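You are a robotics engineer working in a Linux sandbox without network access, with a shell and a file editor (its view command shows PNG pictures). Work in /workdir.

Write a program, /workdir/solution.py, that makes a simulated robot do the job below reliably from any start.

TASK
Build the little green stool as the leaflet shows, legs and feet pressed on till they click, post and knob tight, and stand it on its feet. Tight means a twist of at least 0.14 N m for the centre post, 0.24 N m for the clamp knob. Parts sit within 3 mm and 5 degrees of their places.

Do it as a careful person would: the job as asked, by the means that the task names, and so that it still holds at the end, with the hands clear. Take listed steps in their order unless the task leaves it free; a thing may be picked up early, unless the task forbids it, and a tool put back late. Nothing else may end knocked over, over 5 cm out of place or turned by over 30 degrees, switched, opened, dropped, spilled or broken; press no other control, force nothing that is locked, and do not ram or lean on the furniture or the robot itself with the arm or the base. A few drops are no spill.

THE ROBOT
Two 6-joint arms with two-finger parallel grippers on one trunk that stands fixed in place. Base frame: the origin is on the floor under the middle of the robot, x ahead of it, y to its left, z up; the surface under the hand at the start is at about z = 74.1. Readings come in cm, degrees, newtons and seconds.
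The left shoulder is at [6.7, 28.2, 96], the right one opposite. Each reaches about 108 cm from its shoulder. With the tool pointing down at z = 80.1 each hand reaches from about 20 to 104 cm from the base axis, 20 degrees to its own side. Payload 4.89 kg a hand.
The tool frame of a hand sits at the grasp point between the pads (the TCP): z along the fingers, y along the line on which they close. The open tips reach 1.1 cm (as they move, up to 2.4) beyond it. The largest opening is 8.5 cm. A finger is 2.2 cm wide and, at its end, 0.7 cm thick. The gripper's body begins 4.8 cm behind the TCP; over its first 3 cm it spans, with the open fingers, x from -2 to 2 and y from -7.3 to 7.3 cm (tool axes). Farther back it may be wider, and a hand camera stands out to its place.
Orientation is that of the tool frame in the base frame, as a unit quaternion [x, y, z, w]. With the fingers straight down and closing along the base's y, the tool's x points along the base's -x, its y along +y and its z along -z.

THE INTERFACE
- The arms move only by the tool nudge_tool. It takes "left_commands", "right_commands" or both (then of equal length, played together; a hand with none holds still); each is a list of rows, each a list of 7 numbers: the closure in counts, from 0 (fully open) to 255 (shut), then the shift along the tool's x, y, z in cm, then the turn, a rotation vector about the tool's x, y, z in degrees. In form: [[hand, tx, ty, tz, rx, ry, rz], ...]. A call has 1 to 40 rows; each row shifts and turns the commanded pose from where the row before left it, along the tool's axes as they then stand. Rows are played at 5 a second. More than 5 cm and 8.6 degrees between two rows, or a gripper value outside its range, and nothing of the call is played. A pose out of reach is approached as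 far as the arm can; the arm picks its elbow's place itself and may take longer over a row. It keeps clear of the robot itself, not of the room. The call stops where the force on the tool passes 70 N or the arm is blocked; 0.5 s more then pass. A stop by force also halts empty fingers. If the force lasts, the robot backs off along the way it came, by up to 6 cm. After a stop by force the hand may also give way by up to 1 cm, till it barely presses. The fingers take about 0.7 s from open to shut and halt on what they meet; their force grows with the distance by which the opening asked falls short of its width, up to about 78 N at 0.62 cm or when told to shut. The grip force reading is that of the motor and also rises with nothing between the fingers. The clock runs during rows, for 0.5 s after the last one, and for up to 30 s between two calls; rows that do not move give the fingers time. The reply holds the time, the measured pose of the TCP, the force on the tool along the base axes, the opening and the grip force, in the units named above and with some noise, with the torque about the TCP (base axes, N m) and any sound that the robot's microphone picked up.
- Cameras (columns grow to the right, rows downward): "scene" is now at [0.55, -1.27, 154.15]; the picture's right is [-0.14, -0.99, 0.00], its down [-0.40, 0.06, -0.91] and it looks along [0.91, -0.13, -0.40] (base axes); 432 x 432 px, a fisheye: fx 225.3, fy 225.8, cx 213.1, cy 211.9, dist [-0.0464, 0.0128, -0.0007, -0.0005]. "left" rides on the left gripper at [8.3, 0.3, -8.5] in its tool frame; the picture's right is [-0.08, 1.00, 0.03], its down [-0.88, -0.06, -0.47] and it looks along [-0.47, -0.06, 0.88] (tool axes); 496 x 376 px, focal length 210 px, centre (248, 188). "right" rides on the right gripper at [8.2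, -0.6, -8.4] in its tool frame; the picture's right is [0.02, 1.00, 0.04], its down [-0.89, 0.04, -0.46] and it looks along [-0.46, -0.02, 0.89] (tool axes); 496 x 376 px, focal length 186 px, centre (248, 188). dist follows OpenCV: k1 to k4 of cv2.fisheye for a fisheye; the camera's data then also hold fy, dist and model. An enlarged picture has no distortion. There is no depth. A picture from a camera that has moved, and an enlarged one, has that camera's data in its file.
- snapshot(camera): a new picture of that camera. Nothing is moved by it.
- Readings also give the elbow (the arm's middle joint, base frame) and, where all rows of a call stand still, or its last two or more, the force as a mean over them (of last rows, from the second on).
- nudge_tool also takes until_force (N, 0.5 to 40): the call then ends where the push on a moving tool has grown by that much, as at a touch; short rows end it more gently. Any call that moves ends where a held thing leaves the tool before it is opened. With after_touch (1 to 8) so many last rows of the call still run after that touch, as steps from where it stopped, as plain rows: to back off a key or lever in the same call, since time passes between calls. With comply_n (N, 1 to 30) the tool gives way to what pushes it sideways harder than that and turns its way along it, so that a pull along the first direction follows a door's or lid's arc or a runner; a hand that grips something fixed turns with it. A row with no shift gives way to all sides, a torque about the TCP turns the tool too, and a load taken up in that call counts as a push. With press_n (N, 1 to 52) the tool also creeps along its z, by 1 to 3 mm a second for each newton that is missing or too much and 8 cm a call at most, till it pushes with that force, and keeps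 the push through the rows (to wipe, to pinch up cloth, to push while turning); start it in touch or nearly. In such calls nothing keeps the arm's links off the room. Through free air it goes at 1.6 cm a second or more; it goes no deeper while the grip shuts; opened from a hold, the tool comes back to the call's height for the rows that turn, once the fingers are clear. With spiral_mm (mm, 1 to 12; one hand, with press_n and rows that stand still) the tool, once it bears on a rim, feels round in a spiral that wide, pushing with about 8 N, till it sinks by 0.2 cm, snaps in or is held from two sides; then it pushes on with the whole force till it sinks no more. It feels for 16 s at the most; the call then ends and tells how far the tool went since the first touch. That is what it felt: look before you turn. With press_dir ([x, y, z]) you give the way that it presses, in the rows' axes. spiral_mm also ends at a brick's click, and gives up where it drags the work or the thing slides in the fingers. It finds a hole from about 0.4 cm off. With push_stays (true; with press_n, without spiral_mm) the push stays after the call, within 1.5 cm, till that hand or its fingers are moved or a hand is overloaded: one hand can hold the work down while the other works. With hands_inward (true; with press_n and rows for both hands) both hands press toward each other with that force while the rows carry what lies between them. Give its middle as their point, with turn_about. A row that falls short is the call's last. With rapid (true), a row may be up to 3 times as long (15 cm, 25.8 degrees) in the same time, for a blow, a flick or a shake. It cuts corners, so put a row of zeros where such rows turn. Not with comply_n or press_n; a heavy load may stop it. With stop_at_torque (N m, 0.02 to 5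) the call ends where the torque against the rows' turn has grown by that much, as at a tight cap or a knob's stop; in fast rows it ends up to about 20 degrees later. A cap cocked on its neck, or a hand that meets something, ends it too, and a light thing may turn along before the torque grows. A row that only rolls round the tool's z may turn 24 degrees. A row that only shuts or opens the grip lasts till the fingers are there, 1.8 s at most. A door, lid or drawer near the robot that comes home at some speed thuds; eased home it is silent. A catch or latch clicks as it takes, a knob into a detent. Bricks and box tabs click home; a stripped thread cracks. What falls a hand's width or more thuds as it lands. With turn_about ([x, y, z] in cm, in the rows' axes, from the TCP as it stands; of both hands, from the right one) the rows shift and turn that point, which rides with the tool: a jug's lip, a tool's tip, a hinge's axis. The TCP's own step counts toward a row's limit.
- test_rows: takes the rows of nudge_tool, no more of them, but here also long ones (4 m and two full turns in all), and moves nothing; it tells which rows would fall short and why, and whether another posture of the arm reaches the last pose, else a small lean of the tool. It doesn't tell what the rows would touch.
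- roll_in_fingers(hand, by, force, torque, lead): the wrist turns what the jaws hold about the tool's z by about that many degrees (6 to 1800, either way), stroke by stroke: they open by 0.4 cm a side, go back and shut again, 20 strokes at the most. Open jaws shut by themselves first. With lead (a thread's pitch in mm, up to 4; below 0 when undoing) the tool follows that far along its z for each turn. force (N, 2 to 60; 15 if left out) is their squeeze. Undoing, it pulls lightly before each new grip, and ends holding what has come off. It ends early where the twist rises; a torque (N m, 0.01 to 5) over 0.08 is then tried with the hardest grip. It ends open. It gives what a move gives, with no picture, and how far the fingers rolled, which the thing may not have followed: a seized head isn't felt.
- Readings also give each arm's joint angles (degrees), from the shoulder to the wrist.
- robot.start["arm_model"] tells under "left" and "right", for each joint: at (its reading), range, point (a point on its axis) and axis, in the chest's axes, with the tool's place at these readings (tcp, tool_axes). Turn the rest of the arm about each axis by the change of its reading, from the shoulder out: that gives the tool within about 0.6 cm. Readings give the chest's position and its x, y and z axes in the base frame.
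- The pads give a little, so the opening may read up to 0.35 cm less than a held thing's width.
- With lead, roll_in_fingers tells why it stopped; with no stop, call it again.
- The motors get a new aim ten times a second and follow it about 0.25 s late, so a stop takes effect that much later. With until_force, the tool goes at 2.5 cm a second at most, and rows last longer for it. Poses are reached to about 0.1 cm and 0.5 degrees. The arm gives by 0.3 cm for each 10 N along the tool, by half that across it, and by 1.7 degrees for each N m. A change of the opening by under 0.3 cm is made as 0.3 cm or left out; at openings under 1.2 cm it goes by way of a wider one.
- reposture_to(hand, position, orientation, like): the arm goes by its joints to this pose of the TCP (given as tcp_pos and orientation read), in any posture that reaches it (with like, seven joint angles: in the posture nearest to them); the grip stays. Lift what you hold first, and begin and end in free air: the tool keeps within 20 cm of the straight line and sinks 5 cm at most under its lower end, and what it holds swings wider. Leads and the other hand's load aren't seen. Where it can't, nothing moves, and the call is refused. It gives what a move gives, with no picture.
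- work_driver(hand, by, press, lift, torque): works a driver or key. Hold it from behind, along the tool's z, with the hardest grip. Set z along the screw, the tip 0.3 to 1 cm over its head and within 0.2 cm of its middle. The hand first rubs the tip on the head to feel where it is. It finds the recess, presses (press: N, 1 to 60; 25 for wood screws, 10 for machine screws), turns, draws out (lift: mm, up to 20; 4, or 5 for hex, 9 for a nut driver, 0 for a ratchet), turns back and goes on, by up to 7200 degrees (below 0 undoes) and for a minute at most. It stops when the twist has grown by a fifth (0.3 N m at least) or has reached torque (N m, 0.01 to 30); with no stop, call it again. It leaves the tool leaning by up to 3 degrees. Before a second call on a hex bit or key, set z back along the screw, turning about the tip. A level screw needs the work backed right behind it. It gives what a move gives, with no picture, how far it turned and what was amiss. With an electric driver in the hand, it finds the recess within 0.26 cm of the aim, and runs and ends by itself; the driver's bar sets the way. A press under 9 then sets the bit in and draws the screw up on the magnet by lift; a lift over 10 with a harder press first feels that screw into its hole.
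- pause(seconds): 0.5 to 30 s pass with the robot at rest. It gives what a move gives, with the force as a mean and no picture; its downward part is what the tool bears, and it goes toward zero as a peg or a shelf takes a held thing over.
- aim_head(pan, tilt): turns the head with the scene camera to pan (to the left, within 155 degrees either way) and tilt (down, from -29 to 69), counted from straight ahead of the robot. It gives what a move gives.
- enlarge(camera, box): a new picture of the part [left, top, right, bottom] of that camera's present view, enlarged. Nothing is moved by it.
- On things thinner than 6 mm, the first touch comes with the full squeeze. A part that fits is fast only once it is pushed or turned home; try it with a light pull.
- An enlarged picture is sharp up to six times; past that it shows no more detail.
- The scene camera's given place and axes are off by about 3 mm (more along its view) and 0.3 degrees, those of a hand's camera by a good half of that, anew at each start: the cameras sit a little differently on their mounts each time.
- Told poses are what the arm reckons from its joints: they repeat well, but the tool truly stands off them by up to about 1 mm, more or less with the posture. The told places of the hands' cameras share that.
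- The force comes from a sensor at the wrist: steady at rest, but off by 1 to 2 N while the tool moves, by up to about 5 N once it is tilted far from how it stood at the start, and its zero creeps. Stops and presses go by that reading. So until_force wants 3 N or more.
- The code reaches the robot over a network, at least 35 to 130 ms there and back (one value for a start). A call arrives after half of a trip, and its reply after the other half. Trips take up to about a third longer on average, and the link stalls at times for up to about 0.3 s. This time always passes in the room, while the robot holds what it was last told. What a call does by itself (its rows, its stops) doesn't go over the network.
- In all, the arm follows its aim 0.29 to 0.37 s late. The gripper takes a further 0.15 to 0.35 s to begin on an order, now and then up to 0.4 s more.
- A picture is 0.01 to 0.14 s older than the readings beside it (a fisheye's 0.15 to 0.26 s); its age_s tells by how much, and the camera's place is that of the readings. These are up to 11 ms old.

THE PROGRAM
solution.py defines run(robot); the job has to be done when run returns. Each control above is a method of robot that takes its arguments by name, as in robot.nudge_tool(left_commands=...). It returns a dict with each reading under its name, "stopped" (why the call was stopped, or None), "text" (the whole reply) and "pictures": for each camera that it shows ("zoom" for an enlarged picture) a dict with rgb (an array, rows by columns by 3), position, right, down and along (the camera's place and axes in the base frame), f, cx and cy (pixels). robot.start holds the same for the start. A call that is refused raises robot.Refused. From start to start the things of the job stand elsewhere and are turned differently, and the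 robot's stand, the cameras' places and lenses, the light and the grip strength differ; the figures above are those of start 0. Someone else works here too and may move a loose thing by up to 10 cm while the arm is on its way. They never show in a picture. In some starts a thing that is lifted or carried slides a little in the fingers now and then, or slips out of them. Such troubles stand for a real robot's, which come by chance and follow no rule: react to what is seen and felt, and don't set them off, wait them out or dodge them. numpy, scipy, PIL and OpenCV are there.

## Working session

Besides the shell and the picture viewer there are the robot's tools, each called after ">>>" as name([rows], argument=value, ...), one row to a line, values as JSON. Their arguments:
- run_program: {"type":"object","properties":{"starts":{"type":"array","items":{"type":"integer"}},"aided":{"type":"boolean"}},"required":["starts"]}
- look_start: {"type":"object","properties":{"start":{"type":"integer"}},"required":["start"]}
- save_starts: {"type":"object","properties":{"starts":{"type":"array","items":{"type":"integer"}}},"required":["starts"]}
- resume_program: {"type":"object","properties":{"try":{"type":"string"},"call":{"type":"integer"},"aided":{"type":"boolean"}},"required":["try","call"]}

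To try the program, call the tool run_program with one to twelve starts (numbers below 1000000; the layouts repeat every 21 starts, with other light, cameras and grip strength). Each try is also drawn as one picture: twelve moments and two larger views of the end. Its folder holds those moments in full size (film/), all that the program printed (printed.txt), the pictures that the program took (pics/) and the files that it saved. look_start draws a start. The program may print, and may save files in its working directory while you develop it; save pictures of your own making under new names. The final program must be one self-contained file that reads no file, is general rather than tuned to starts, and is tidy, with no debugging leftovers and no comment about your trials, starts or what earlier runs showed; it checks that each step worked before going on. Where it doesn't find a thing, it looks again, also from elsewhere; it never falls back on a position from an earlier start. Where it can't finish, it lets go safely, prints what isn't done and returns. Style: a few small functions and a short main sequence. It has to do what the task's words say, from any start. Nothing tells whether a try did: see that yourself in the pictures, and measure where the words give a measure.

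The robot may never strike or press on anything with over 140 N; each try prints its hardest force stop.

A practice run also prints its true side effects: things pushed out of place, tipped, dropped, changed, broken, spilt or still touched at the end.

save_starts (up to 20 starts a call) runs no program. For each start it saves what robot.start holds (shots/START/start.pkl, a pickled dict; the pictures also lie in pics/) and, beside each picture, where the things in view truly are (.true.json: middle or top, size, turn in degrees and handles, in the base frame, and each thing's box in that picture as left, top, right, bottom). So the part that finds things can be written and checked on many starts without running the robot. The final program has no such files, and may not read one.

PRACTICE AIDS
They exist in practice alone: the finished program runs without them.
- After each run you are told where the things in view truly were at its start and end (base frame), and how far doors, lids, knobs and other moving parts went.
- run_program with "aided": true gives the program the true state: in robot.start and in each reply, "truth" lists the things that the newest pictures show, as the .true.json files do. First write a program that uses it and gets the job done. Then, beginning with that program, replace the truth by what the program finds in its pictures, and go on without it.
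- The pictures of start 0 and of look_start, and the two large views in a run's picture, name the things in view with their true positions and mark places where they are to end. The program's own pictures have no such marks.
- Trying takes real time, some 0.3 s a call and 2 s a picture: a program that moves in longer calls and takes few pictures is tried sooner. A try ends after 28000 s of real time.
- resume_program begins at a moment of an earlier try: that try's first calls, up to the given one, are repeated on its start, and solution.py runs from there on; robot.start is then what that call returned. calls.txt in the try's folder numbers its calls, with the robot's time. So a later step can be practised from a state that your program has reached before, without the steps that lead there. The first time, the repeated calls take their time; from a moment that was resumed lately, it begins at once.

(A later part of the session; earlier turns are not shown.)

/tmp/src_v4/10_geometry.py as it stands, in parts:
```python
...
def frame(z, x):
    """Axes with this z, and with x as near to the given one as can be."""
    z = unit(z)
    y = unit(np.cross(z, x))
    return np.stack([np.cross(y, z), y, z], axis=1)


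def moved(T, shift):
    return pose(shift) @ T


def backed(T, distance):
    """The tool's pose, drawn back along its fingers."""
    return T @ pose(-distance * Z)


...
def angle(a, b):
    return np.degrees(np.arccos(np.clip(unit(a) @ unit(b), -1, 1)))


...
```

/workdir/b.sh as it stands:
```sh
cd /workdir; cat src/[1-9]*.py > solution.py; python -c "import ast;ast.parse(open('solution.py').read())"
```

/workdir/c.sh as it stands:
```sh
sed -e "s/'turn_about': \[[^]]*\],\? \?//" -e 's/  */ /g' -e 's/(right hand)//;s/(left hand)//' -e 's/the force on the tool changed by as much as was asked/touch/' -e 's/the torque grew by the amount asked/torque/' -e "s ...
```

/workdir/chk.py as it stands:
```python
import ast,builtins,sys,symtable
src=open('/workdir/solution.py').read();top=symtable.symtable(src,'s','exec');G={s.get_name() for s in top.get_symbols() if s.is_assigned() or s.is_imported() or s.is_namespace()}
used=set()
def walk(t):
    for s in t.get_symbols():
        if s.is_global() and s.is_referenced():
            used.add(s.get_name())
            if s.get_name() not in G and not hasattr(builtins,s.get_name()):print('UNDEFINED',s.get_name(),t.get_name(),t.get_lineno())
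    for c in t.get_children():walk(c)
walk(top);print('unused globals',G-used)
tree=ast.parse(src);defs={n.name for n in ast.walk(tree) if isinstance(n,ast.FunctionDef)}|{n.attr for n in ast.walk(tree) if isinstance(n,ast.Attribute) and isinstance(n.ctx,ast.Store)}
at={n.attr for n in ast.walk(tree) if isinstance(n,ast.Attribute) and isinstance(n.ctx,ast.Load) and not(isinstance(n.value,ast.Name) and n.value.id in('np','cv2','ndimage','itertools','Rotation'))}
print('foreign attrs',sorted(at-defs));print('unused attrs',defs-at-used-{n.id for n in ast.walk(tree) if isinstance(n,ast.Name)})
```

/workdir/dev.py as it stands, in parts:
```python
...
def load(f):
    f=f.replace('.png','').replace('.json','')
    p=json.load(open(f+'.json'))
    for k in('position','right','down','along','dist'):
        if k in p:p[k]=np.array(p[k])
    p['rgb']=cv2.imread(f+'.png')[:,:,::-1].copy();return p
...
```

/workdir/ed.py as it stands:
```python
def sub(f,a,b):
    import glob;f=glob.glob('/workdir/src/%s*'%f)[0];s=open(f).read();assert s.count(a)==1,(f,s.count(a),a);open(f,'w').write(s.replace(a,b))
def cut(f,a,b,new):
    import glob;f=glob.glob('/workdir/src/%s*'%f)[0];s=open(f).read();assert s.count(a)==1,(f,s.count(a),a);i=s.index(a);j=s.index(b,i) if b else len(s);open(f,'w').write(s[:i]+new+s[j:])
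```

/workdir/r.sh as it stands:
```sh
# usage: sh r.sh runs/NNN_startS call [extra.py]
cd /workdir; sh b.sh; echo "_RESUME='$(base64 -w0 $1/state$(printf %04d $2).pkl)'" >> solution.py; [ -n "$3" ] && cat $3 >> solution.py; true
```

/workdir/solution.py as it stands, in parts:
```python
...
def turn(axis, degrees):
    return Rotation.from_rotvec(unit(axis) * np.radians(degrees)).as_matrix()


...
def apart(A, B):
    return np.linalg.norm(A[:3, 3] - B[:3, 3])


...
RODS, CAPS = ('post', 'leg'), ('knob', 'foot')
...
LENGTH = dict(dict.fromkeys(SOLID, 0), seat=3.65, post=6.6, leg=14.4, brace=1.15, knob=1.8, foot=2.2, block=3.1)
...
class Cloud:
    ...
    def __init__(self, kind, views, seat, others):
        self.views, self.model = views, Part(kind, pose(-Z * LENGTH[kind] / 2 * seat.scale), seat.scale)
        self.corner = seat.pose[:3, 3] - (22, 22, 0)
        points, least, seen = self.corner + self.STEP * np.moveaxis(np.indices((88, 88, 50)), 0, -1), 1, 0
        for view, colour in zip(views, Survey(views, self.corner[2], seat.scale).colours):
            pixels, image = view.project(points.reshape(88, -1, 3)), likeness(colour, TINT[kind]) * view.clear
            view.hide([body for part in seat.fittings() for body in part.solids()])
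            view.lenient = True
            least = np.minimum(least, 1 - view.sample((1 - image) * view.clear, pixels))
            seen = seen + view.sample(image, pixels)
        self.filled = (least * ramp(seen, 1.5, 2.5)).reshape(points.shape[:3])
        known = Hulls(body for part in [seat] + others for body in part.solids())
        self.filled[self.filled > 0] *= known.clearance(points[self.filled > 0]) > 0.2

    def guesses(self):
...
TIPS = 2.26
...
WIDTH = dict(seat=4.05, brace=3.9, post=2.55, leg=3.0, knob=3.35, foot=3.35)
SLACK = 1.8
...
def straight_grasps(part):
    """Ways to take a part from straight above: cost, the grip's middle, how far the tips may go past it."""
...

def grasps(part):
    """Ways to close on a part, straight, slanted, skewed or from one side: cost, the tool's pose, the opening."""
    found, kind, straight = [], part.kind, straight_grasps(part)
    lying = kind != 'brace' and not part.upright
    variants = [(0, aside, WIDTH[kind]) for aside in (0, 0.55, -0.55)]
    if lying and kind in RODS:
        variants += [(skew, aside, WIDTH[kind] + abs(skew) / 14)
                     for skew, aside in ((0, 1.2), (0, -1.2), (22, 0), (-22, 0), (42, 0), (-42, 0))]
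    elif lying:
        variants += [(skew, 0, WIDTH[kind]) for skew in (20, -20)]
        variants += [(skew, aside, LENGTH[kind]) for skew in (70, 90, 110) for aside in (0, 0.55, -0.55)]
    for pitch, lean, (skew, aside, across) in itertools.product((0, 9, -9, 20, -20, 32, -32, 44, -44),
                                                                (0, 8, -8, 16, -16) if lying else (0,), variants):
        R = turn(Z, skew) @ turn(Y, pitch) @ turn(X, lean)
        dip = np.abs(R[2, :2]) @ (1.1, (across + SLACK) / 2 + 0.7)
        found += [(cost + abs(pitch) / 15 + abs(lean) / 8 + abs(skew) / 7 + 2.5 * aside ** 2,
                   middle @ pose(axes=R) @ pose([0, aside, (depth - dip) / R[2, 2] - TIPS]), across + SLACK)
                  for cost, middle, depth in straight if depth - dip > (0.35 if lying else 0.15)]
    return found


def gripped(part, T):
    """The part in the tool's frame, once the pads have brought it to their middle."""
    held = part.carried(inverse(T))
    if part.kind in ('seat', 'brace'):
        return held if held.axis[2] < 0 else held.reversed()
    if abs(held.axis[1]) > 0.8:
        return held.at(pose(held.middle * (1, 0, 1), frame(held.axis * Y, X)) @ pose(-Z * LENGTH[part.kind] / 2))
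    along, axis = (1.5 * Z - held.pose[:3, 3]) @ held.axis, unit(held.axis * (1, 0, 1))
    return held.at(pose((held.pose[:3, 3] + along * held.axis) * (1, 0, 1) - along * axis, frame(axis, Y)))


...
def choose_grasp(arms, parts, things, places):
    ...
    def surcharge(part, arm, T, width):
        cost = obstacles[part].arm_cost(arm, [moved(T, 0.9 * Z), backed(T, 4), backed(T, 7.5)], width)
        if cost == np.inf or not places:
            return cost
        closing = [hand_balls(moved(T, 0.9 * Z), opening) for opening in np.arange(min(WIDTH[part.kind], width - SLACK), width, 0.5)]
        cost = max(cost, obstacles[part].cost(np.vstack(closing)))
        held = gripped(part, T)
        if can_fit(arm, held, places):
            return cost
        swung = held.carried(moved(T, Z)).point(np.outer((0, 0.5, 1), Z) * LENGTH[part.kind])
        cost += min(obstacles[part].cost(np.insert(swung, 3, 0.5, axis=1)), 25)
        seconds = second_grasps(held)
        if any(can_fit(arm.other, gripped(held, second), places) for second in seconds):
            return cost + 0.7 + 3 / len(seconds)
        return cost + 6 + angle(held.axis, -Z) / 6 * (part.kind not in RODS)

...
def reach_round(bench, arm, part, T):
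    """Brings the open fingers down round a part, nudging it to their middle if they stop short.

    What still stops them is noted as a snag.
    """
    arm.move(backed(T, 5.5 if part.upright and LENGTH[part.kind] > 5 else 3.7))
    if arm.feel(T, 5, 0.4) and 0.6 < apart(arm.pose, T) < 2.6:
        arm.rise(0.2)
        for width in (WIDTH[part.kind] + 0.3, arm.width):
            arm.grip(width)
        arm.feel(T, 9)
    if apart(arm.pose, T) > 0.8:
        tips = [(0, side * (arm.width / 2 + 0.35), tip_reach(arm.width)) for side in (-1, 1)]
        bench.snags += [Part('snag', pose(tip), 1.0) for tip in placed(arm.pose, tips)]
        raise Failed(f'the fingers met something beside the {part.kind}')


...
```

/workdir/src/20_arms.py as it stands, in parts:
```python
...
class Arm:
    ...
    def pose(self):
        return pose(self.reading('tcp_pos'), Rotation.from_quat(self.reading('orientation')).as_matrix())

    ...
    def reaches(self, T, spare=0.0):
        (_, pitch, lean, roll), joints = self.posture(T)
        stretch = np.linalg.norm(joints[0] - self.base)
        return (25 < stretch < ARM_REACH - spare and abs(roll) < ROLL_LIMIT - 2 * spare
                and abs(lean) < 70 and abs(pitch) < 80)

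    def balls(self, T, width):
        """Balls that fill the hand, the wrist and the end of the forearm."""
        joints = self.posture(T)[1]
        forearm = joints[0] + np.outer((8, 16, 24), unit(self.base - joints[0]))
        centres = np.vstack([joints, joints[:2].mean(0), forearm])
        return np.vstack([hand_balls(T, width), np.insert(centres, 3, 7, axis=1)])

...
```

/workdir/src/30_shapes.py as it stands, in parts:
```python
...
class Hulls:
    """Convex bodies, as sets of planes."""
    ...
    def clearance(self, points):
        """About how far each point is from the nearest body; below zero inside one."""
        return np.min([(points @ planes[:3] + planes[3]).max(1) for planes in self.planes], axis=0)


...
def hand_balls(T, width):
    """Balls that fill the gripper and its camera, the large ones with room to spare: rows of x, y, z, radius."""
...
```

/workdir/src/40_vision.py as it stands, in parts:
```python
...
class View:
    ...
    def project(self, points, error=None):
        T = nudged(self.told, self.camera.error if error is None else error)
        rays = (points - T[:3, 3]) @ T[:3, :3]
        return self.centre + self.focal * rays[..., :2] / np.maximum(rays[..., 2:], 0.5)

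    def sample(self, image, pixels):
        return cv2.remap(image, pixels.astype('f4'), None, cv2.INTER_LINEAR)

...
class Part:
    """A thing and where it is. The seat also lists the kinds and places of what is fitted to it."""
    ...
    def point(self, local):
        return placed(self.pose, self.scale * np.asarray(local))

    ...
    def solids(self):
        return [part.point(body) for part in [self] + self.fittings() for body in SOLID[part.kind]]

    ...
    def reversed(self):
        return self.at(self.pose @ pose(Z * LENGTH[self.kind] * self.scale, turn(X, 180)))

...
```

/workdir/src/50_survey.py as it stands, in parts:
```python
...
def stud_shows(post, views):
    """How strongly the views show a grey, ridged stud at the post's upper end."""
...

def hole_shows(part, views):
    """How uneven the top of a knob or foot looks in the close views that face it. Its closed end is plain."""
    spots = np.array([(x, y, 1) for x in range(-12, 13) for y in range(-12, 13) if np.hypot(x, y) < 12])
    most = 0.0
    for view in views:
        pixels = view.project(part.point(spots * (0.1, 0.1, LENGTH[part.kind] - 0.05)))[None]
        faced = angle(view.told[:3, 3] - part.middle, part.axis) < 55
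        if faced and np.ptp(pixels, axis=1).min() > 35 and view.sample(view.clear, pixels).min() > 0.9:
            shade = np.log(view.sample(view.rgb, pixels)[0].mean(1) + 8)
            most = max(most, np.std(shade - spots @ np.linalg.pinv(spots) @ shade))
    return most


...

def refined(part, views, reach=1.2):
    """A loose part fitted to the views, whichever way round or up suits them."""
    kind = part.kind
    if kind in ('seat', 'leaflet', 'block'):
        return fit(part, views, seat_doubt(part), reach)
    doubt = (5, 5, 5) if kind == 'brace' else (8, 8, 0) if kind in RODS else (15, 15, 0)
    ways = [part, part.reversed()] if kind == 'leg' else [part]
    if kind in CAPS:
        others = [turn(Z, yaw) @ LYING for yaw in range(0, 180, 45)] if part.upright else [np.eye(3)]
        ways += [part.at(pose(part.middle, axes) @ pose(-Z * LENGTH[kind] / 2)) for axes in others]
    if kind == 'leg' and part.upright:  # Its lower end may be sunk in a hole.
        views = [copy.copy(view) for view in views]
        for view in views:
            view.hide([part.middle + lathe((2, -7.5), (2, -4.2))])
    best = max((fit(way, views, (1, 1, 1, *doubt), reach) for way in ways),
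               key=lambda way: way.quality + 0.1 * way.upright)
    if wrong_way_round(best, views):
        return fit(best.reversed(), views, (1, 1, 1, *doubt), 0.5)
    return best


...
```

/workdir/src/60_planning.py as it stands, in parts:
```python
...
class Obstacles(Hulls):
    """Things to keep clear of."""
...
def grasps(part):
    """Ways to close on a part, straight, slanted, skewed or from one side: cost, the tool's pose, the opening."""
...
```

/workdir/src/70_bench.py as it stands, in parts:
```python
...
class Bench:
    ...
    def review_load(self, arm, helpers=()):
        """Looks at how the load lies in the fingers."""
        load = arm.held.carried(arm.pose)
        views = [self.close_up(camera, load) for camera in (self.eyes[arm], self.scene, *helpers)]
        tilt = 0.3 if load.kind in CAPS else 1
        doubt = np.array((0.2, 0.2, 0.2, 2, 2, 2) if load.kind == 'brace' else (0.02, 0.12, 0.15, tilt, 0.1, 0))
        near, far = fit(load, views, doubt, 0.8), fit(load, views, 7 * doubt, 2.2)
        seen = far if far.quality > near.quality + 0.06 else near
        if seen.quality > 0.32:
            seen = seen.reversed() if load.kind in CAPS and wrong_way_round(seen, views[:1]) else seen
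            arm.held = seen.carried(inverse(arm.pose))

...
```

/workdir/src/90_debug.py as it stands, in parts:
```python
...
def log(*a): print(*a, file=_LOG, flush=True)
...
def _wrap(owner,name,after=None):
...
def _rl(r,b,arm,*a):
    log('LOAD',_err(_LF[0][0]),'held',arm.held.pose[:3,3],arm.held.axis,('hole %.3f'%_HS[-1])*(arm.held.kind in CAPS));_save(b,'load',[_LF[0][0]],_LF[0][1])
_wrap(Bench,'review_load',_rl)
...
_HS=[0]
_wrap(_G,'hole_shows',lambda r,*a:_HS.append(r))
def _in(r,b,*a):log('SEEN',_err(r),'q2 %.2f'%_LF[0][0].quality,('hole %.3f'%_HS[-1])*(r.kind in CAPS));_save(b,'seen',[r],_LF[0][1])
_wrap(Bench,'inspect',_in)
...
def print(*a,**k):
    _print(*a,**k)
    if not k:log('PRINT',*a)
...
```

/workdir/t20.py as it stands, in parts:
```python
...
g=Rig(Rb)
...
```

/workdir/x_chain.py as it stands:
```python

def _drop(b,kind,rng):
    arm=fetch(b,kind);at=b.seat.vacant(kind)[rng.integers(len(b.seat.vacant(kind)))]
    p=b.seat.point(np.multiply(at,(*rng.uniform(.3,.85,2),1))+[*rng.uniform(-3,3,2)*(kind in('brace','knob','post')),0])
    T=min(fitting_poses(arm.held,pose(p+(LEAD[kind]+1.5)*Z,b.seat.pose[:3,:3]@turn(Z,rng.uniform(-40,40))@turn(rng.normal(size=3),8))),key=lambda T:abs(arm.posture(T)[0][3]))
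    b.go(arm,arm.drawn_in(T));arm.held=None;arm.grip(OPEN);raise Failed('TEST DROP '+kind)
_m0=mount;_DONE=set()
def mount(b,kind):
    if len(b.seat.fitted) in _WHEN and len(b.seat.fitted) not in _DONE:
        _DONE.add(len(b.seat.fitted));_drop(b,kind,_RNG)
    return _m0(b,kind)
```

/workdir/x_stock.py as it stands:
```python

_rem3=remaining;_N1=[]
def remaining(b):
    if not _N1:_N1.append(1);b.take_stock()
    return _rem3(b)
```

```bash
cd /workdir && d=$(ls -d runs/*_start13 | tail -1); echo $d; grep "PRINT\|STRAY\|SEEN\|GRASP\|LOAD" $d/log.txt | sh c.sh 140 | head -50
```

```text
runs/039_start13
STRAY foot [73.98 2.54 75.24] ax[-0.96 -0.26 -0.04] q0.69 ERR[-0.12 -0.06 -0.16] tilt92/88
PRINT Mishap: there is no way to take a foot.
STRAY foot [74.09 2.58 75.3 ] ax[0.95 0.29 0.09] q0.71 ERR[-0.01 -0.02 -0.1 ] tilt85/88
GRASP left foot [73.74 3.79 76.58] [-0.12 -0.66 -0.74] w4.0 held [0. 1.1 1.71]
PRINT Mishap: the fingers met something beside the foot.
STRAY foot [ 57.96 -12.45 87.65] ax[0.03 0.04 1. ] q0.25 ERR[-12.64 1.65 -0.35] tilt3/0
GRASP right foot [ 58.01 -12.39 89.16] [-0.03 -0.04 -1. ] w5.2 held [-0. -0. 2.63]
PRINT Mishap: the right hand missed the foot.
STRAY foot [74.15 1.56 75.18] ax[0.97 0.25 0.05] q0.72 ERR[-0.05 -0.04 -0.22] tilt87/88
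PRINT Mishap: there is no way to take a foot.
STRAY foot [ 57.85 -12.38 87.75] ax[0.06 0.01 1. ] q0.26 ERR[-12.75 1.72 -0.25] tilt3/0
GRASP right foot [ 57.94 -12.36 89.27] [-0.06 -0.01 -1. ] w5.2 held [-0. 0. 2.63]
PRINT Mishap: the right hand missed the foot.
STRAY foot [ 58.29 -12.59 86.92] ax[ 0.02 -0.03 -1. ] q0.21 ERR[-12.31 1.51 -1.08] tilt178/0
GRASP right foot [ 56.96 -13.03 88.55] [ 0.66 0.22 -0.71] w5.2 held [-0.64 -0. 1.34]
PRINT Mishap: the right hand missed the foot.
STRAY foot [ 59.19 -11.56 88.73] ax[-0.02 -0.13 0.99] q0.21 ERR[-11.41 2.54 0.73] tilt8/0
GRASP right foot [ 59.16 -11.77 90.23] [ 0.02 0.13 -0.99] w5.2 held [ 0. -0. 2.63]
PRINT Mishap: the right hand missed the foot.
STRAY foot [ 58.89 -11.6 88.14] ax[-0.31 0.05 -0.95] q0.21 ERR[-11.71 2.5 0.14] tilt161/0
GRASP right foot [ 58.15 -12.15 90.09] [ 0.4 0.27 -0.88] w5.2 held [-0.64 -0. 1.34]
PRINT Mishap: the right hand missed the foot.
STRAY foot [ 57.54 -12.21 88.02] ax[0.14 0.1 0.99] q0.26 ERR[-13.06 1.89 0.02] tilt10/0
GRASP right foot [ 57.76 -12.06 89.51] [-0.14 -0.1 -0.99] w5.2 held [0. 0. 2.63]
PRINT Mishap: the right hand missed the foot.
PRINT Not done: fit a foot, fit a foot, stand the stool on its feet.
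```

```bash
cd /workdir && d=runs/039_start13; grep -B5 -m1 "met something" $d/log.txt | sh c.sh 170; ls $d/state* | head -3; cat > t23.py <<'E'
import sys;sys.argv[1:]=['runs/039_start13/state0024.pkl']
from t20 import *
part=Part('foot',pose([74.09,2.58,75.3],frame([0.95,0.29,0.09],Z))@pose(-1.1*Z),seat.scale)
print(seat.scale,[(p.kind,p.middle) for p in fixed+loose])
things=fixed+[seat];bodies=[(t.kind,i,Hulls([b])) for t in things for i,b in enumerate(t.solids())];res=[];ob=Obstacles(things)
for cost,T,w in grasps(part):
    ps=[moved(T,.9*Z),backed(T,4),backed(T,7.5)];balls=np.vstack([hand_balls(P,w) for P in ps]);m=ob.clearance(balls[:,:3])-balls[:,3]
    if m.min()<-1.3:continue
    b2=np.vstack([hand_balls(backed(T,k),w) for k in np.arange(.5,8,.5)]);m2=ob.clearance(b2[:,:3])-b2[:,3];i=m2.argmin();n=len(balls)//3
    res.append((m.min(),m2.min(),i//n,i%n,min(bodies,key=lambda b:b[2].clearance(b2[i:i+1,:3]))[:2],[a.name for a in g.arms if all(a.reaches(P,.3) for P in ps)],cost,T[:3,2],T[:3,1],w))
for r in sorted(res,key=lambda r:-r[0])[:14]:print(*[np.round(x,2) if not isinstance(x,(str,tuple,list)) else x for x in r])
E
python t23.py
```

```text
 #45 t2073 {until_force: 5} L10 [74.06, 5.27, 78.26] F[-2.3, 0.9, -0.2] Mz0.2 op4.03/0 q7=87 stopped in row 7 : touch
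 #46 t2074 L4 [74.08, 5.33, 78.5] F[-2.4, 1.5, -1.1] Mz0.21 op4.03/0 q7=87
 #47 t2076 L1 [74.08, 5.33, 78.5] F[-2.4, 1.0, -1.0] Mz0.22 op3.64/0 q7=86
 #48 t2078 L1 [74.09, 5.33, 78.5] F[-2.2, 1.0, -1.0] Mz0.2 op4.03/0 q7=86
 #49 t2080 {until_force: 9} L9 [73.93, 4.71, 77.87] F[-2.5, 1.4, -0.7] Mz0.24 op4.03/0 q7=87 stopped in row 7 : touch
PRINT Mishap: the fingers met something beside the foot.
runs/039_start13/state0023.pkl
runs/039_start13/state0042.pkl
runs/039_start13/state0049.pklTraceback (most recent call last):
  File "/workdir/t23.py", line 2, in <module>
    from t20 import *
  File "/workdir/t20.py", line 7, in <module>
    d=pickle.load(open(sys.argv[1],'rb'));seat=Part(*d['seat']);fixed=[Part(*p) for p in d['fixed']];loose=[Part(*p) for p in d['loose']]
                  ~~~~^^^^^^^^^^^^^^^^^^
FileNotFoundError: [Errno 2] No such file or directory: 'runs/039_start13/state0024.pkl'
```

```bash
cd /workdir && sed -i 's/state0024/state0042/' t23.py; python t23.py
```

```text
1.0188053318609327 [('leaflet', array([105.94,   2.63,  73.26])), ('table', array([60.97, -6.04, 73.26])), ('tray', array([ 85.68, -33.17,  73.26])), ('block', array([81.64, 26.73, 74.82])), ('foot', array([ 80.22, -29.34,  75.17])), ('foot', array([74.09,  2.58, 75.3 ]))]
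-0.64 -0.59 0 35 ('seat', 23) ['left'] 21.2 [-0.11 -0.66 -0.74] [-0.99  0.15  0.02] 4.0
-0.77 -1.29 0 41 ('block', 0) ['left'] 21.0 [-0.11 -0.66 -0.74] [ 0.99 -0.15 -0.02] 4.0
-0.94 -0.7 0 15 ('seat', 18) ['left'] 20.2 [ 0.03 -0.67 -0.74] [-0.99  0.05 -0.08] 4.0
-0.94 -1.28 0 41 ('block', 0) ['left'] 20.0 [ 0.03 -0.67 -0.74] [ 0.99 -0.05  0.08] 4.0
-1.11 -1.25 0 42 ('seat', 19) ['left', 'right'] 13.96 [ 0.21  0.31 -0.93] [0.77 0.54 0.35] 4.0
-1.18 -0.98 1 35 ('seat', 23) ['left'] 20.45 [-0.11 -0.66 -0.74] [-0.99  0.15  0.02] 4.0
-1.18 -1.31 0 41 ('block', 0) ['left'] 20.25 [-0.11 -0.66 -0.74] [ 0.99 -0.15 -0.02] 4.0
-1.2 -1.66 3 34 ('seat', 25) ['left', 'right'] 13.36 [-0.14 -0.14 -0.98] [ 0.79  0.58 -0.19] 4.0
-1.2 -1.66 3 11 ('seat', 25) ['left', 'right'] 13.56 [-0.14 -0.14 -0.98] [-0.79 -0.58  0.19] 4.0
-1.24 -1.66 0 42 ('seat', 19) ['left', 'right'] 3.96 [ 0.02 -0.28 -0.96] [-0.3   0.91 -0.28] 5.15
-1.25 -0.96 0 15 ('seat', 18) ['left'] 19.45 [ 0.03 -0.67 -0.74] [-0.99  0.05 -0.08] 4.0
-1.25 -1.33 0 41 ('block', 0) ['left'] 19.25 [ 0.03 -0.67 -0.74] [ 0.99 -0.05  0.08] 4.0
-1.26 -1.43 0 42 ('seat', 19) ['left', 'right'] 5.06 [ 0.04 -0.18 -0.98] [-0.6   0.78 -0.17] 5.15
-1.27 -1.32 2 35 ('seat', 23) ['left'] 19.65 [-0.09 -0.49 -0.86] [-0.99  0.12  0.04] 4.0
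```

```bash
cd /workdir && python - <<'E'
from ed import *
sub('80',"    if apart(arm.pose, T) > 0.8:","    if apart(arm.pose, T) > (1.9 if part is bench.stray and part.kind in CAPS else 0.8):")
sub('55',"""        known = Hulls(body for part in [seat] + others for body in part.solids())
        self.filled[self.filled > 0] *= known.clearance(points[self.filled > 0]) > 0.2
""","""        points, size = points[self.filled > 0], np.linalg.norm(np.ptp(np.vstack(self.model.solids()), axis=0))
        known = Hulls(body for part in [seat] + others for body in part.solids())
        self.filled[self.filled > 0] *= (known.clearance(points) > 0.2) & (Hulls(seat.solids()).clearance(points) < size)
""")
E
sh r.sh runs/035_start13 448 x_chain.py;  echo "_WHEN=(10,);_RNG=np.random.default_rng(7)" >> solution.py; cat x_stock.py >> solution.py
```

```text
(no output)
```

>>> resume_program(try="035_start13", call=1091, aided=true)

```text
start 13: the program ran to its end; ended at 2482 s after 263 calls; force stops 0; side effects: none; picture: runs/040_start13/film.png
truly, at the start (base frame, cm): stool seat middle [87.5, -1.7, 75.1], turned -80.0 degrees; cross brace middle [94.7, -43.3, 75.2], turned 121.0 degrees; centre post middle [64.5, 30.5, 75.4], turned -19.0 degrees; stool leg middle [68.9, 38.2, 75.2], turned 36.0 degrees; stool leg middle [85.9, 13.0, 74.8], turned -89.0 degrees; stool leg middle [96.6, 24.7, 74.8], turned 100.0 degrees; stool leg middle [85.9, 22.1, 81.3], turned -61.0 degrees; clamp knob middle [69.4, 21.3, 75.0], turned 135.0 degrees; rubber foot middle [69.1, -26.4, 75.2], turned 145.0 degrees; rubber foot middle [77.4, -41.9, 75.2], turned 120.0 degrees; rubber foot middle [80.1, -29.5, 75.2], turned -5.0 degrees; rubber foot middle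 [71.9, -36.3, 75.2], turned -171.0 degrees; stool leg insert middle [76.9, 26.5, 74.8], turned -87.0 degrees; stool brace insert middle [85.6, -33.9, 74.0], turned -74.0 degrees
truly, at the end (base frame, cm): stool seat middle [75.4, -8.9, 75.1], turned -86.0 degrees; cross brace middle [75.3, -8.9, 82.6], turned -86.0 degrees; centre post middle [75.4, -8.9, 79.8], turned 23.0 degrees; stool leg middle [82.0, -17.0, 81.1], turned -68.0 degrees; stool leg middle [70.0, -17.8, 81.1], turned -87.0 degrees; stool leg middle [68.8, -0.8, 81.1], turned -64.0 degrees; stool leg middle [80.8, 0.1, 81.1], turned 18.0 degrees; clamp knob middle [75.4, -8.9, 84.1], turned -34.0 degrees; rubber foot middle [82.0, -17.0, 87.9], turned 44.0 degrees; rubber foot middle [73.8, -2.2, 75.4], turned -77.0 degrees; rubber foot middle [80.1, -29.5, 75.2], turned -5.0 degrees; rubber foot middle [70.0, -17.8, 87.9], turned 156.0 degrees
Mishap: there is no way to take a foot.
Mishap: the left hand missed the foot.
Mishap: the fingers met something beside the foot.
Mishap: the left hand missed the foot.
Mishap: there is no way to take a foot.
Mishap: the fingers met something beside the foot.
Mishap: the left hand missed the foot.
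Mishap: the fingers met something beside the foot.
Mishap: there is no way to take a foot.
Not done: fit a foot, fit a foot, stand the stool on its feet.
```

```bash
cd /workdir && d=$(ls -d runs/*_start13 | tail -1); echo $d; grep "PRINT\|STRAY\|SEEN\|GRASP\|LOAD" $d/log.txt | sh c.sh 140 | head -40
```

```text
runs/040_start13
STRAY foot [74.08 2.55 75.21] ax[0.96 0.26 0.04] q0.75 ERR[-0.02 -0.05 -0.19] tilt88/88
PRINT Mishap: there is no way to take a foot.
STRAY foot [74.1 2.56 75.23] ax[0.96 0.27 0.09] q0.73 ERR[-0. -0.04 -0.17] tilt85/88
GRASP left foot [73.78 3.78 76.51] [-0.13 -0.66 -0.74] w4.0 held [0. 1.1 1.71]
PRINT Mishap: the left hand missed the foot.
STRAY foot [73.99 1.74 75.24] ax[0.95 0.28 0.09] q0.73 ERR[-0.01 0.04 -0.16] tilt85/88
GRASP left foot [73.65 2.95 76.52] [-0.12 -0.66 -0.74] w4.0 held [ 0. -1.1 1.71]
PRINT Mishap: the fingers met something beside the foot.
STRAY foot [74.1 0.79 75.22] ax[0.96 0.27 0.09] q0.74 ERR[ 0. -0.01 -0.18] tilt85/88
GRASP left foot [73.77 2.01 76.5 ] [-0.13 -0.66 -0.74] w4.0 held [-0. -1.1 1.71]
PRINT Mishap: the left hand missed the foot.
STRAY foot [73.62 -0.07 75.35] ax[-0.93 -0.33 -0.14] q0.74 ERR[-0.18 -0.07 -0.05] tilt98/88
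PRINT Mishap: there is no way to take a foot.
STRAY foot [73.68 -0.07 75.23] ax[-0.94 -0.32 -0.11] q0.77 ERR[-0.12 -0.07 -0.17] tilt96/88
GRASP left foot [73.82 1.06 76.51] [-0.08 -0.66 -0.75] w4.0 held [ 0. -1.1 1.71]
PRINT Mishap: the fingers met something beside the foot.
STRAY foot [73.83 -0.88 75.15] ax[0.95 0.3 0.04] q0.77 ERR[-0.07 0.02 -0.25] tilt88/88
GRASP left foot [73.53 0.34 76.43] [-0.14 -0.67 -0.73] w4.0 held [ 0. -1.1 1.71]
PRINT Mishap: the left hand missed the foot.
STRAY foot [73.65 -1.41 75.19] ax[0.96 0.26 0.08] q0.77 ERR[-0.05 -0.01 -0.21] tilt85/88
GRASP left foot [73.35 -0.19 76.48] [-0.14 -0.66 -0.74] w4.0 held [ 0. -1.1 1.71]
PRINT Mishap: the fingers met something beside the foot.
STRAY foot [73.73 -2.18 75.13] ax[0.97 0.25 0.04] q0.77 ERR[-0.07 0.02 -0.27] tilt88/88
PRINT Mishap: there is no way to take a foot.
PRINT Not done: fit a foot, fit a foot, stand the stool on its feet.
```

```bash
cd /workdir && python - <<'E'
from ed import *
sub('80',"    if apart(arm.pose, T) > (1.9 if part is bench.stray and part.kind in CAPS else 0.8):","    if apart(arm.pose, T) > 0.8:")
cut('60',"def grasps(part):","def gripped(part, T):",'''def straddles(kind, lying):
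    """Ways to set the open fingers about a part: cost, skew, shift to one side, opening."""
    ways = [(0, 0), (0, 0.55), (0, -0.55)]
    if lying and kind in RODS:
        ways += [(0, 1.2), (0, -1.2), (22, 0), (-22, 0), (42, 0), (-42, 0)]
    found = [(abs(skew) / 7 + 2.5 * aside ** 2, skew, aside, WIDTH[kind] + SLACK + abs(skew) / 14)
             for skew, aside in ways]
    if kind in CAPS:  # For tight spots: barely open, and also end to end.
        found += [(3 + abs(skew) / 20, skew, 0, (WIDTH if skew < 45 else LENGTH)[kind] + 0.7)
                  for skew in ((0, 20, -20, 75, 90, 105) if lying else (0,))]
    return found


def grasps(part):
    """Ways to close on a part, straight or slanted: cost, the tool's pose, the opening."""
    found, straight, lying = [], straight_grasps(part), part.kind != 'brace' and not part.upright
    for pitch, lean, (toll, skew, aside, width) in itertools.product(
            (0, 9, -9, 20, -20, 32, -32, 44, -44), (0, 8, -8, 16, -16) if lying else (0,), straddles(part.kind, lying)):
        R = turn(Z, skew) @ turn(Y, pitch) @ turn(X, lean)
        dip = np.abs(R[2, :2]) @ (1.1, width / 2 + 0.7)
        found += [(cost + toll + abs(pitch) / 15 + abs(lean) / 8,
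                   middle @ pose(axes=R) @ pose([0, aside, (depth - dip) / R[2, 2] - TIPS]), width)
                  for cost, middle, depth in straight if depth - dip > (0.35 if lying else 0.15)]
    return found


''')
sub('60',"np.arange(min(WIDTH[part.kind], width - SLACK), width, 0.5)]","np.arange(min(WIDTH[part.kind], width - 0.7), width, 0.5)]")
E
python t23.py | head -5; sh r.sh runs/035_start13 448 x_chain.py;  echo "_WHEN=(10,);_RNG=np.random.default_rng(7)" >> solution.py; cat x_stock.py >> solution.py
```

```text
1.0188053318609327 [('leaflet', array([105.94,   2.63,  73.26])), ('table', array([60.97, -6.04, 73.26])), ('tray', array([ 85.68, -33.17,  73.26])), ('block', array([81.64, 26.73, 74.82])), ('foot', array([ 80.22, -29.34,  75.17])), ('foot', array([74.09,  2.58, 75.3 ]))]
-0.54 -0.29 0 15 ('seat', 18) ['left'] 12.98 [-0.05 -0.67 -0.74] [-1.    0.06  0.02] 2.9
-0.93 -1.46 0 41 ('block', 0) ['left'] 12.78 [-0.05 -0.67 -0.74] [ 1.   -0.06 -0.02] 2.9
-1.14 -1.47 0 42 ('seat', 19) ['left', 'right'] 6.2 [ 0.04 -0.18 -0.98] [-0.6   0.78 -0.17] 4.05
-1.24 -1.66 0 42 ('seat', 19) ['left', 'right'] 3.96 [ 0.02 -0.28 -0.96] [-0.3   0.91 -0.28] 5.15
```

>>> resume_program(try="035_start13", call=1091, aided=true)

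```text
start 13: the program ran to its end; ended at 2568 s after 318 calls; force stops 0; side effects: none; picture: runs/041_start13/film.png
truly, at the start (base frame, cm): stool seat middle [87.5, -1.7, 75.1], turned -80.0 degrees; cross brace middle [94.7, -43.3, 75.2], turned 121.0 degrees; centre post middle [64.5, 30.5, 75.4], turned -19.0 degrees; stool leg middle [68.9, 38.2, 75.2], turned 36.0 degrees; stool leg middle [85.9, 13.0, 74.8], turned -89.0 degrees; stool leg middle [96.6, 24.7, 74.8], turned 100.0 degrees; stool leg middle [85.9, 22.1, 81.3], turned -61.0 degrees; clamp knob middle [69.4, 21.3, 75.0], turned 135.0 degrees; rubber foot middle [69.1, -26.4, 75.2], turned 145.0 degrees; rubber foot middle [77.4, -41.9, 75.2], turned 120.0 degrees; rubber foot middle [80.1, -29.5, 75.2], turned -5.0 degrees; rubber foot middle [71.9, -36.3, 75.2], turned -171.0 degrees; stool leg insert middle [76.9, 26.5, 74.8], turned -87.0 degrees; stool brace insert middle [85.6, -33.9, 74.0], turned -74.0 degrees
truly, at the end (base frame, cm): stool seat middle [81.8, 0.1, 87.2], turned 3.0 degrees; cross brace middle [81.8, 0.2, 79.7], turned 3.0 degrees; stool leg middle [90.1, 6.5, 81.3], turned 4.0 degrees; stool leg middle [73.0, 5.7, 81.3], turned -19.0 degrees; stool leg middle [73.6, -6.3, 81.3], turned -101.0 degrees; rubber foot middle [73.6, -6.3, 74.4], turned -81.0 degrees; rubber foot middle [73.0, 5.7, 74.4], turned -53.0 degrees; rubber foot middle [90.1, 6.5, 74.4], turned 121.0 degrees
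truly, parts that move: desk fan speed dial turns from 0 (shut) to 120 (open) degrees: 0 at the start, 0 to 0 on the way, 0 at the end
Mishap: the fingers met something beside the foot.
Mishap: TEST DROP foot.
Mishap: the fingers met something beside the foot.
Mishap: the right hand missed the foot.
The stool is built and stands on its feet.
```

```bash
cd /workdir && d=$(ls -d runs/*_start13 | tail -1); echo $d; grep "PRINT\|STRAY\|SEEN\|GRASP\|LOAD" $d/log.txt | sh c.sh 140 | head -32
```

```text
runs/041_start13
STRAY foot [74.09 2.58 75.21] ax[0.96 0.28 0.06] q0.73 ERR[-0.01 -0.02 -0.19] tilt86/88
GRASP left foot [74.22 3.68 76.4 ] [-0.08 -0.68 -0.73] w2.9 held [-0. 1.1 1.63]
PRINT Mishap: the fingers met something beside the foot.
STRAY foot [74.44 2.28 75.43] ax[0.98 0.2 0.06] q0.69 ERR[-0.06 -0.02 0.03] tilt87/88
GRASP left foot [74.66 3.37 76.63] [-0.14 -0.67 -0.73] w2.9 held [-0. -1.1 1.63]
LOAD foot [75.83 7.54 82.85] ax[ 0.99 -0.15 -0.04] q0.47 ERR[ 0.03 0.14 -0.15] tilt92/84 held [-0.32 -0.87 2.94] [-0. 1. -0.01] hole 0.000
GRASP left foot [73.62 43.23 75.99] [-0.45 0.53 -0.72] w5.2 held [0.81 0. 2.12]
SEEN foot [72.87 43.75 74.76] ax[ 0.65 -0.76 0.08] q0.91 ERR[-0.13 0.05 -0.14] tilt85/86 q2 0.92 hole 0.000
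GRASP left foot [73.42 43.1 75.79] [-0.41 0.48 -0.77] w5.2 held [0.81 0. 2.12]
LOAD foot [72.83 43.78 78.49] ax[ 0.64 -0.76 0.08] q0.98 ERR[-0.07 0.08 -0.41] tilt85/86 held [ 0.73 -0. 2.19] [-0.72 0. -0.69] hole 0.000
GRASP left foot [73.02 44.01 76.26] [-0. 0. -1.] w5.2 held [0. 0. 2.63]
SEEN foot [72.76 44.03 74.24] ax[ 0.03 -0. 1. ] q0.96 ERR[-0.04 -0.07 -0.16] tilt2/0 q2 0.98 hole 0.037
GRASP left foot [72.81 44.02 75.76] [-0.03 0. -1. ] w5.2 held [ 0. -0. 2.63]
LOAD foot [72.78 44.04 78.18] ax[ 0.03 -0.01 1. ] q0.73 ERR[ 0.08 -0.06 -0.22] tilt2/0 held [-0.03 -0. 2.7 ] [ 0. 0. -1.] hole 0.000
LOAD foot [81.38 4.67 90.97] ax[-0. -0. 1.] q0.77 ERR[ 0.08 0.07 -0.13] tilt0/2 held [-0.06 -0.01 2.68] [ 0. 0. -1.] hole 0.000
GRASP right foot [ 80.17 -29.31 76.69] [ 0.02 -0.03 -1. ] w5.2 held [0. 0. 2.63]
SEEN foot [ 79.99 -29.61 75.21] ax[0.01 0.01 1. ] q0.97 ERR[-0.11 -0.11 0.01] tilt1/0 q2 0.97 hole 0.077
GRASP right foot [ 80. -29.6 76.73] [-0.01 -0.01 -1. ] w5.2 held [0. 0. 2.63]
LOAD foot [ 80.08 -29.51 79.04] ax[ 0.01 -0. 1. ] q0.83 ERR[-0.02 -0.01 -0.16] tilt0/0 held [ 0.02 -0. 2.79] [-0. 0. -1.] hole 0.166
PRINT Mishap: TEST DROP foot.
STRAY foot [69.87 -8.33 75.2 ] ax[ 0.07 -1. 0. ] q0.73 ERR[-0.03 -0.03 -0.2 ] tilt90/90
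GRASP right foot [69.21 -8.2 76.27] [ 0.52 -0.1 -0.85] w2.9 held [ 0. -1.1 1.27]
PRINT Mishap: the fingers met something beside the foot.
STRAY foot [69.73 -8.31 76.41] ax[-0.22 -0.02 0.97] q0.41 ERR[-0.37 -0.01 1.01] tilt13/90
GRASP right foot [68.91 -7.98 78.03] [ 0.47 -0.2 -0.86] w5.2 held [0.45 0. 2.89]
PRINT Mishap: the right hand missed the foot.
STRAY foot [70.46 -8.02 75.24] ax[ 0.12 -0.99 0.01] q0.75 ERR[-0.04 -0.02 -0.16] tilt90/90
GRASP right foot [70. -7.74 76.57] [ 0.32 -0.19 -0.93] w2.9 held [ 0. -1.1 1.44]
LOAD foot [67.73 -6.4 84.21] ax[-0.18 -0.98 0.12] q0.63 ERR[-0.07 -0.2 -0.49] tilt83/87 held [ 0.01 -1.11 2.39] [0. 1. 0.01] hole 0.000
GRASP right foot [ 70.76 -47.38 75.54] [-0.53 -0.45 -0.72] w5.2 held [0.81 0. 2.12]
SEEN foot [ 69.68 -48.34 74.76] ax[0.74 0.66 0.09] q0.89 ERR[-0.12 -0.04 -0.14] tilt85/86 q2 0.93 hole 0.000
GRASP right foot [ 70.3 -47.78 75.81] [-0.47 -0.42 -0.78] w5.2 held [0.81 0. 2.12]
```

```bash
cd /workdir && python - <<'E'
from ed import *
sub('70',"            seen = seen.reversed() if load.kind in CAPS and wrong_way_round(seen, views[:1]) else seen\n","")
sub('90',",('hole %.3f'%_HS[-1])*(arm.held.kind in CAPS));",");")
sub('90',"('hole %.3f'%_HS[-1])*(r.kind in CAPS)","('hole %.2f %.2f'%(_HS[-2],_HS[-1]))*(r.kind in CAPS)")
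sub('90',"_HS=[0]","_HS=[0,0]")
cut('50',"def hole_shows(part, views):","def refined(",'''def unevenness(cap, views):
    """How uneven the top of a knob or foot looks in each close view that faces it. Its closed end is plain."""
    spots = np.array([(x, y, 1) for x in range(-12, 13) for y in range(-12, 13) if np.hypot(x, y) < 12])
    found = []
    for view in views:
        pixels = view.project(cap.point(spots * (0.1, 0.1, LENGTH[cap.kind] - 0.05)))[None]
        faced = angle(view.told[:3, 3] - cap.middle, cap.axis) < 55
        if faced and np.ptp(pixels, axis=1).max() > 17 and view.sample(view.clear, pixels).min() > 0.9:
            shade = np.log(view.sample(view.rgb, pixels)[0].mean(1) + 8)
            found.append(np.std(shade - spots @ np.linalg.pinv(spots) @ shade))
    return found


def wrong_way_round(part, views):
    if part.kind in CAPS:
        return min(unevenness(part, views), default=0) > 0.2 or max(unevenness(part.reversed(), views), default=1) < 0.1
    return part.kind == 'post' and stud_shows(part.reversed(), views) > stud_shows(part, views)


''')
sub('90',"_wrap(_G,'hole_shows',lambda r,*a:_HS.append(r))","_wrap(_G,'unevenness',lambda r,*a:_HS.append(min(r,default=-1)))")
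E
sh b.sh; python chk.py | grep -v foreign; rm -rf /tmp/src_v5; cp -r src /tmp/src_v5; df -h . | tail -1
```

```text
unused globals {'run'}
unused attrs {'run'}
/dev/vda        252G  4.8G   77G   6% /
```

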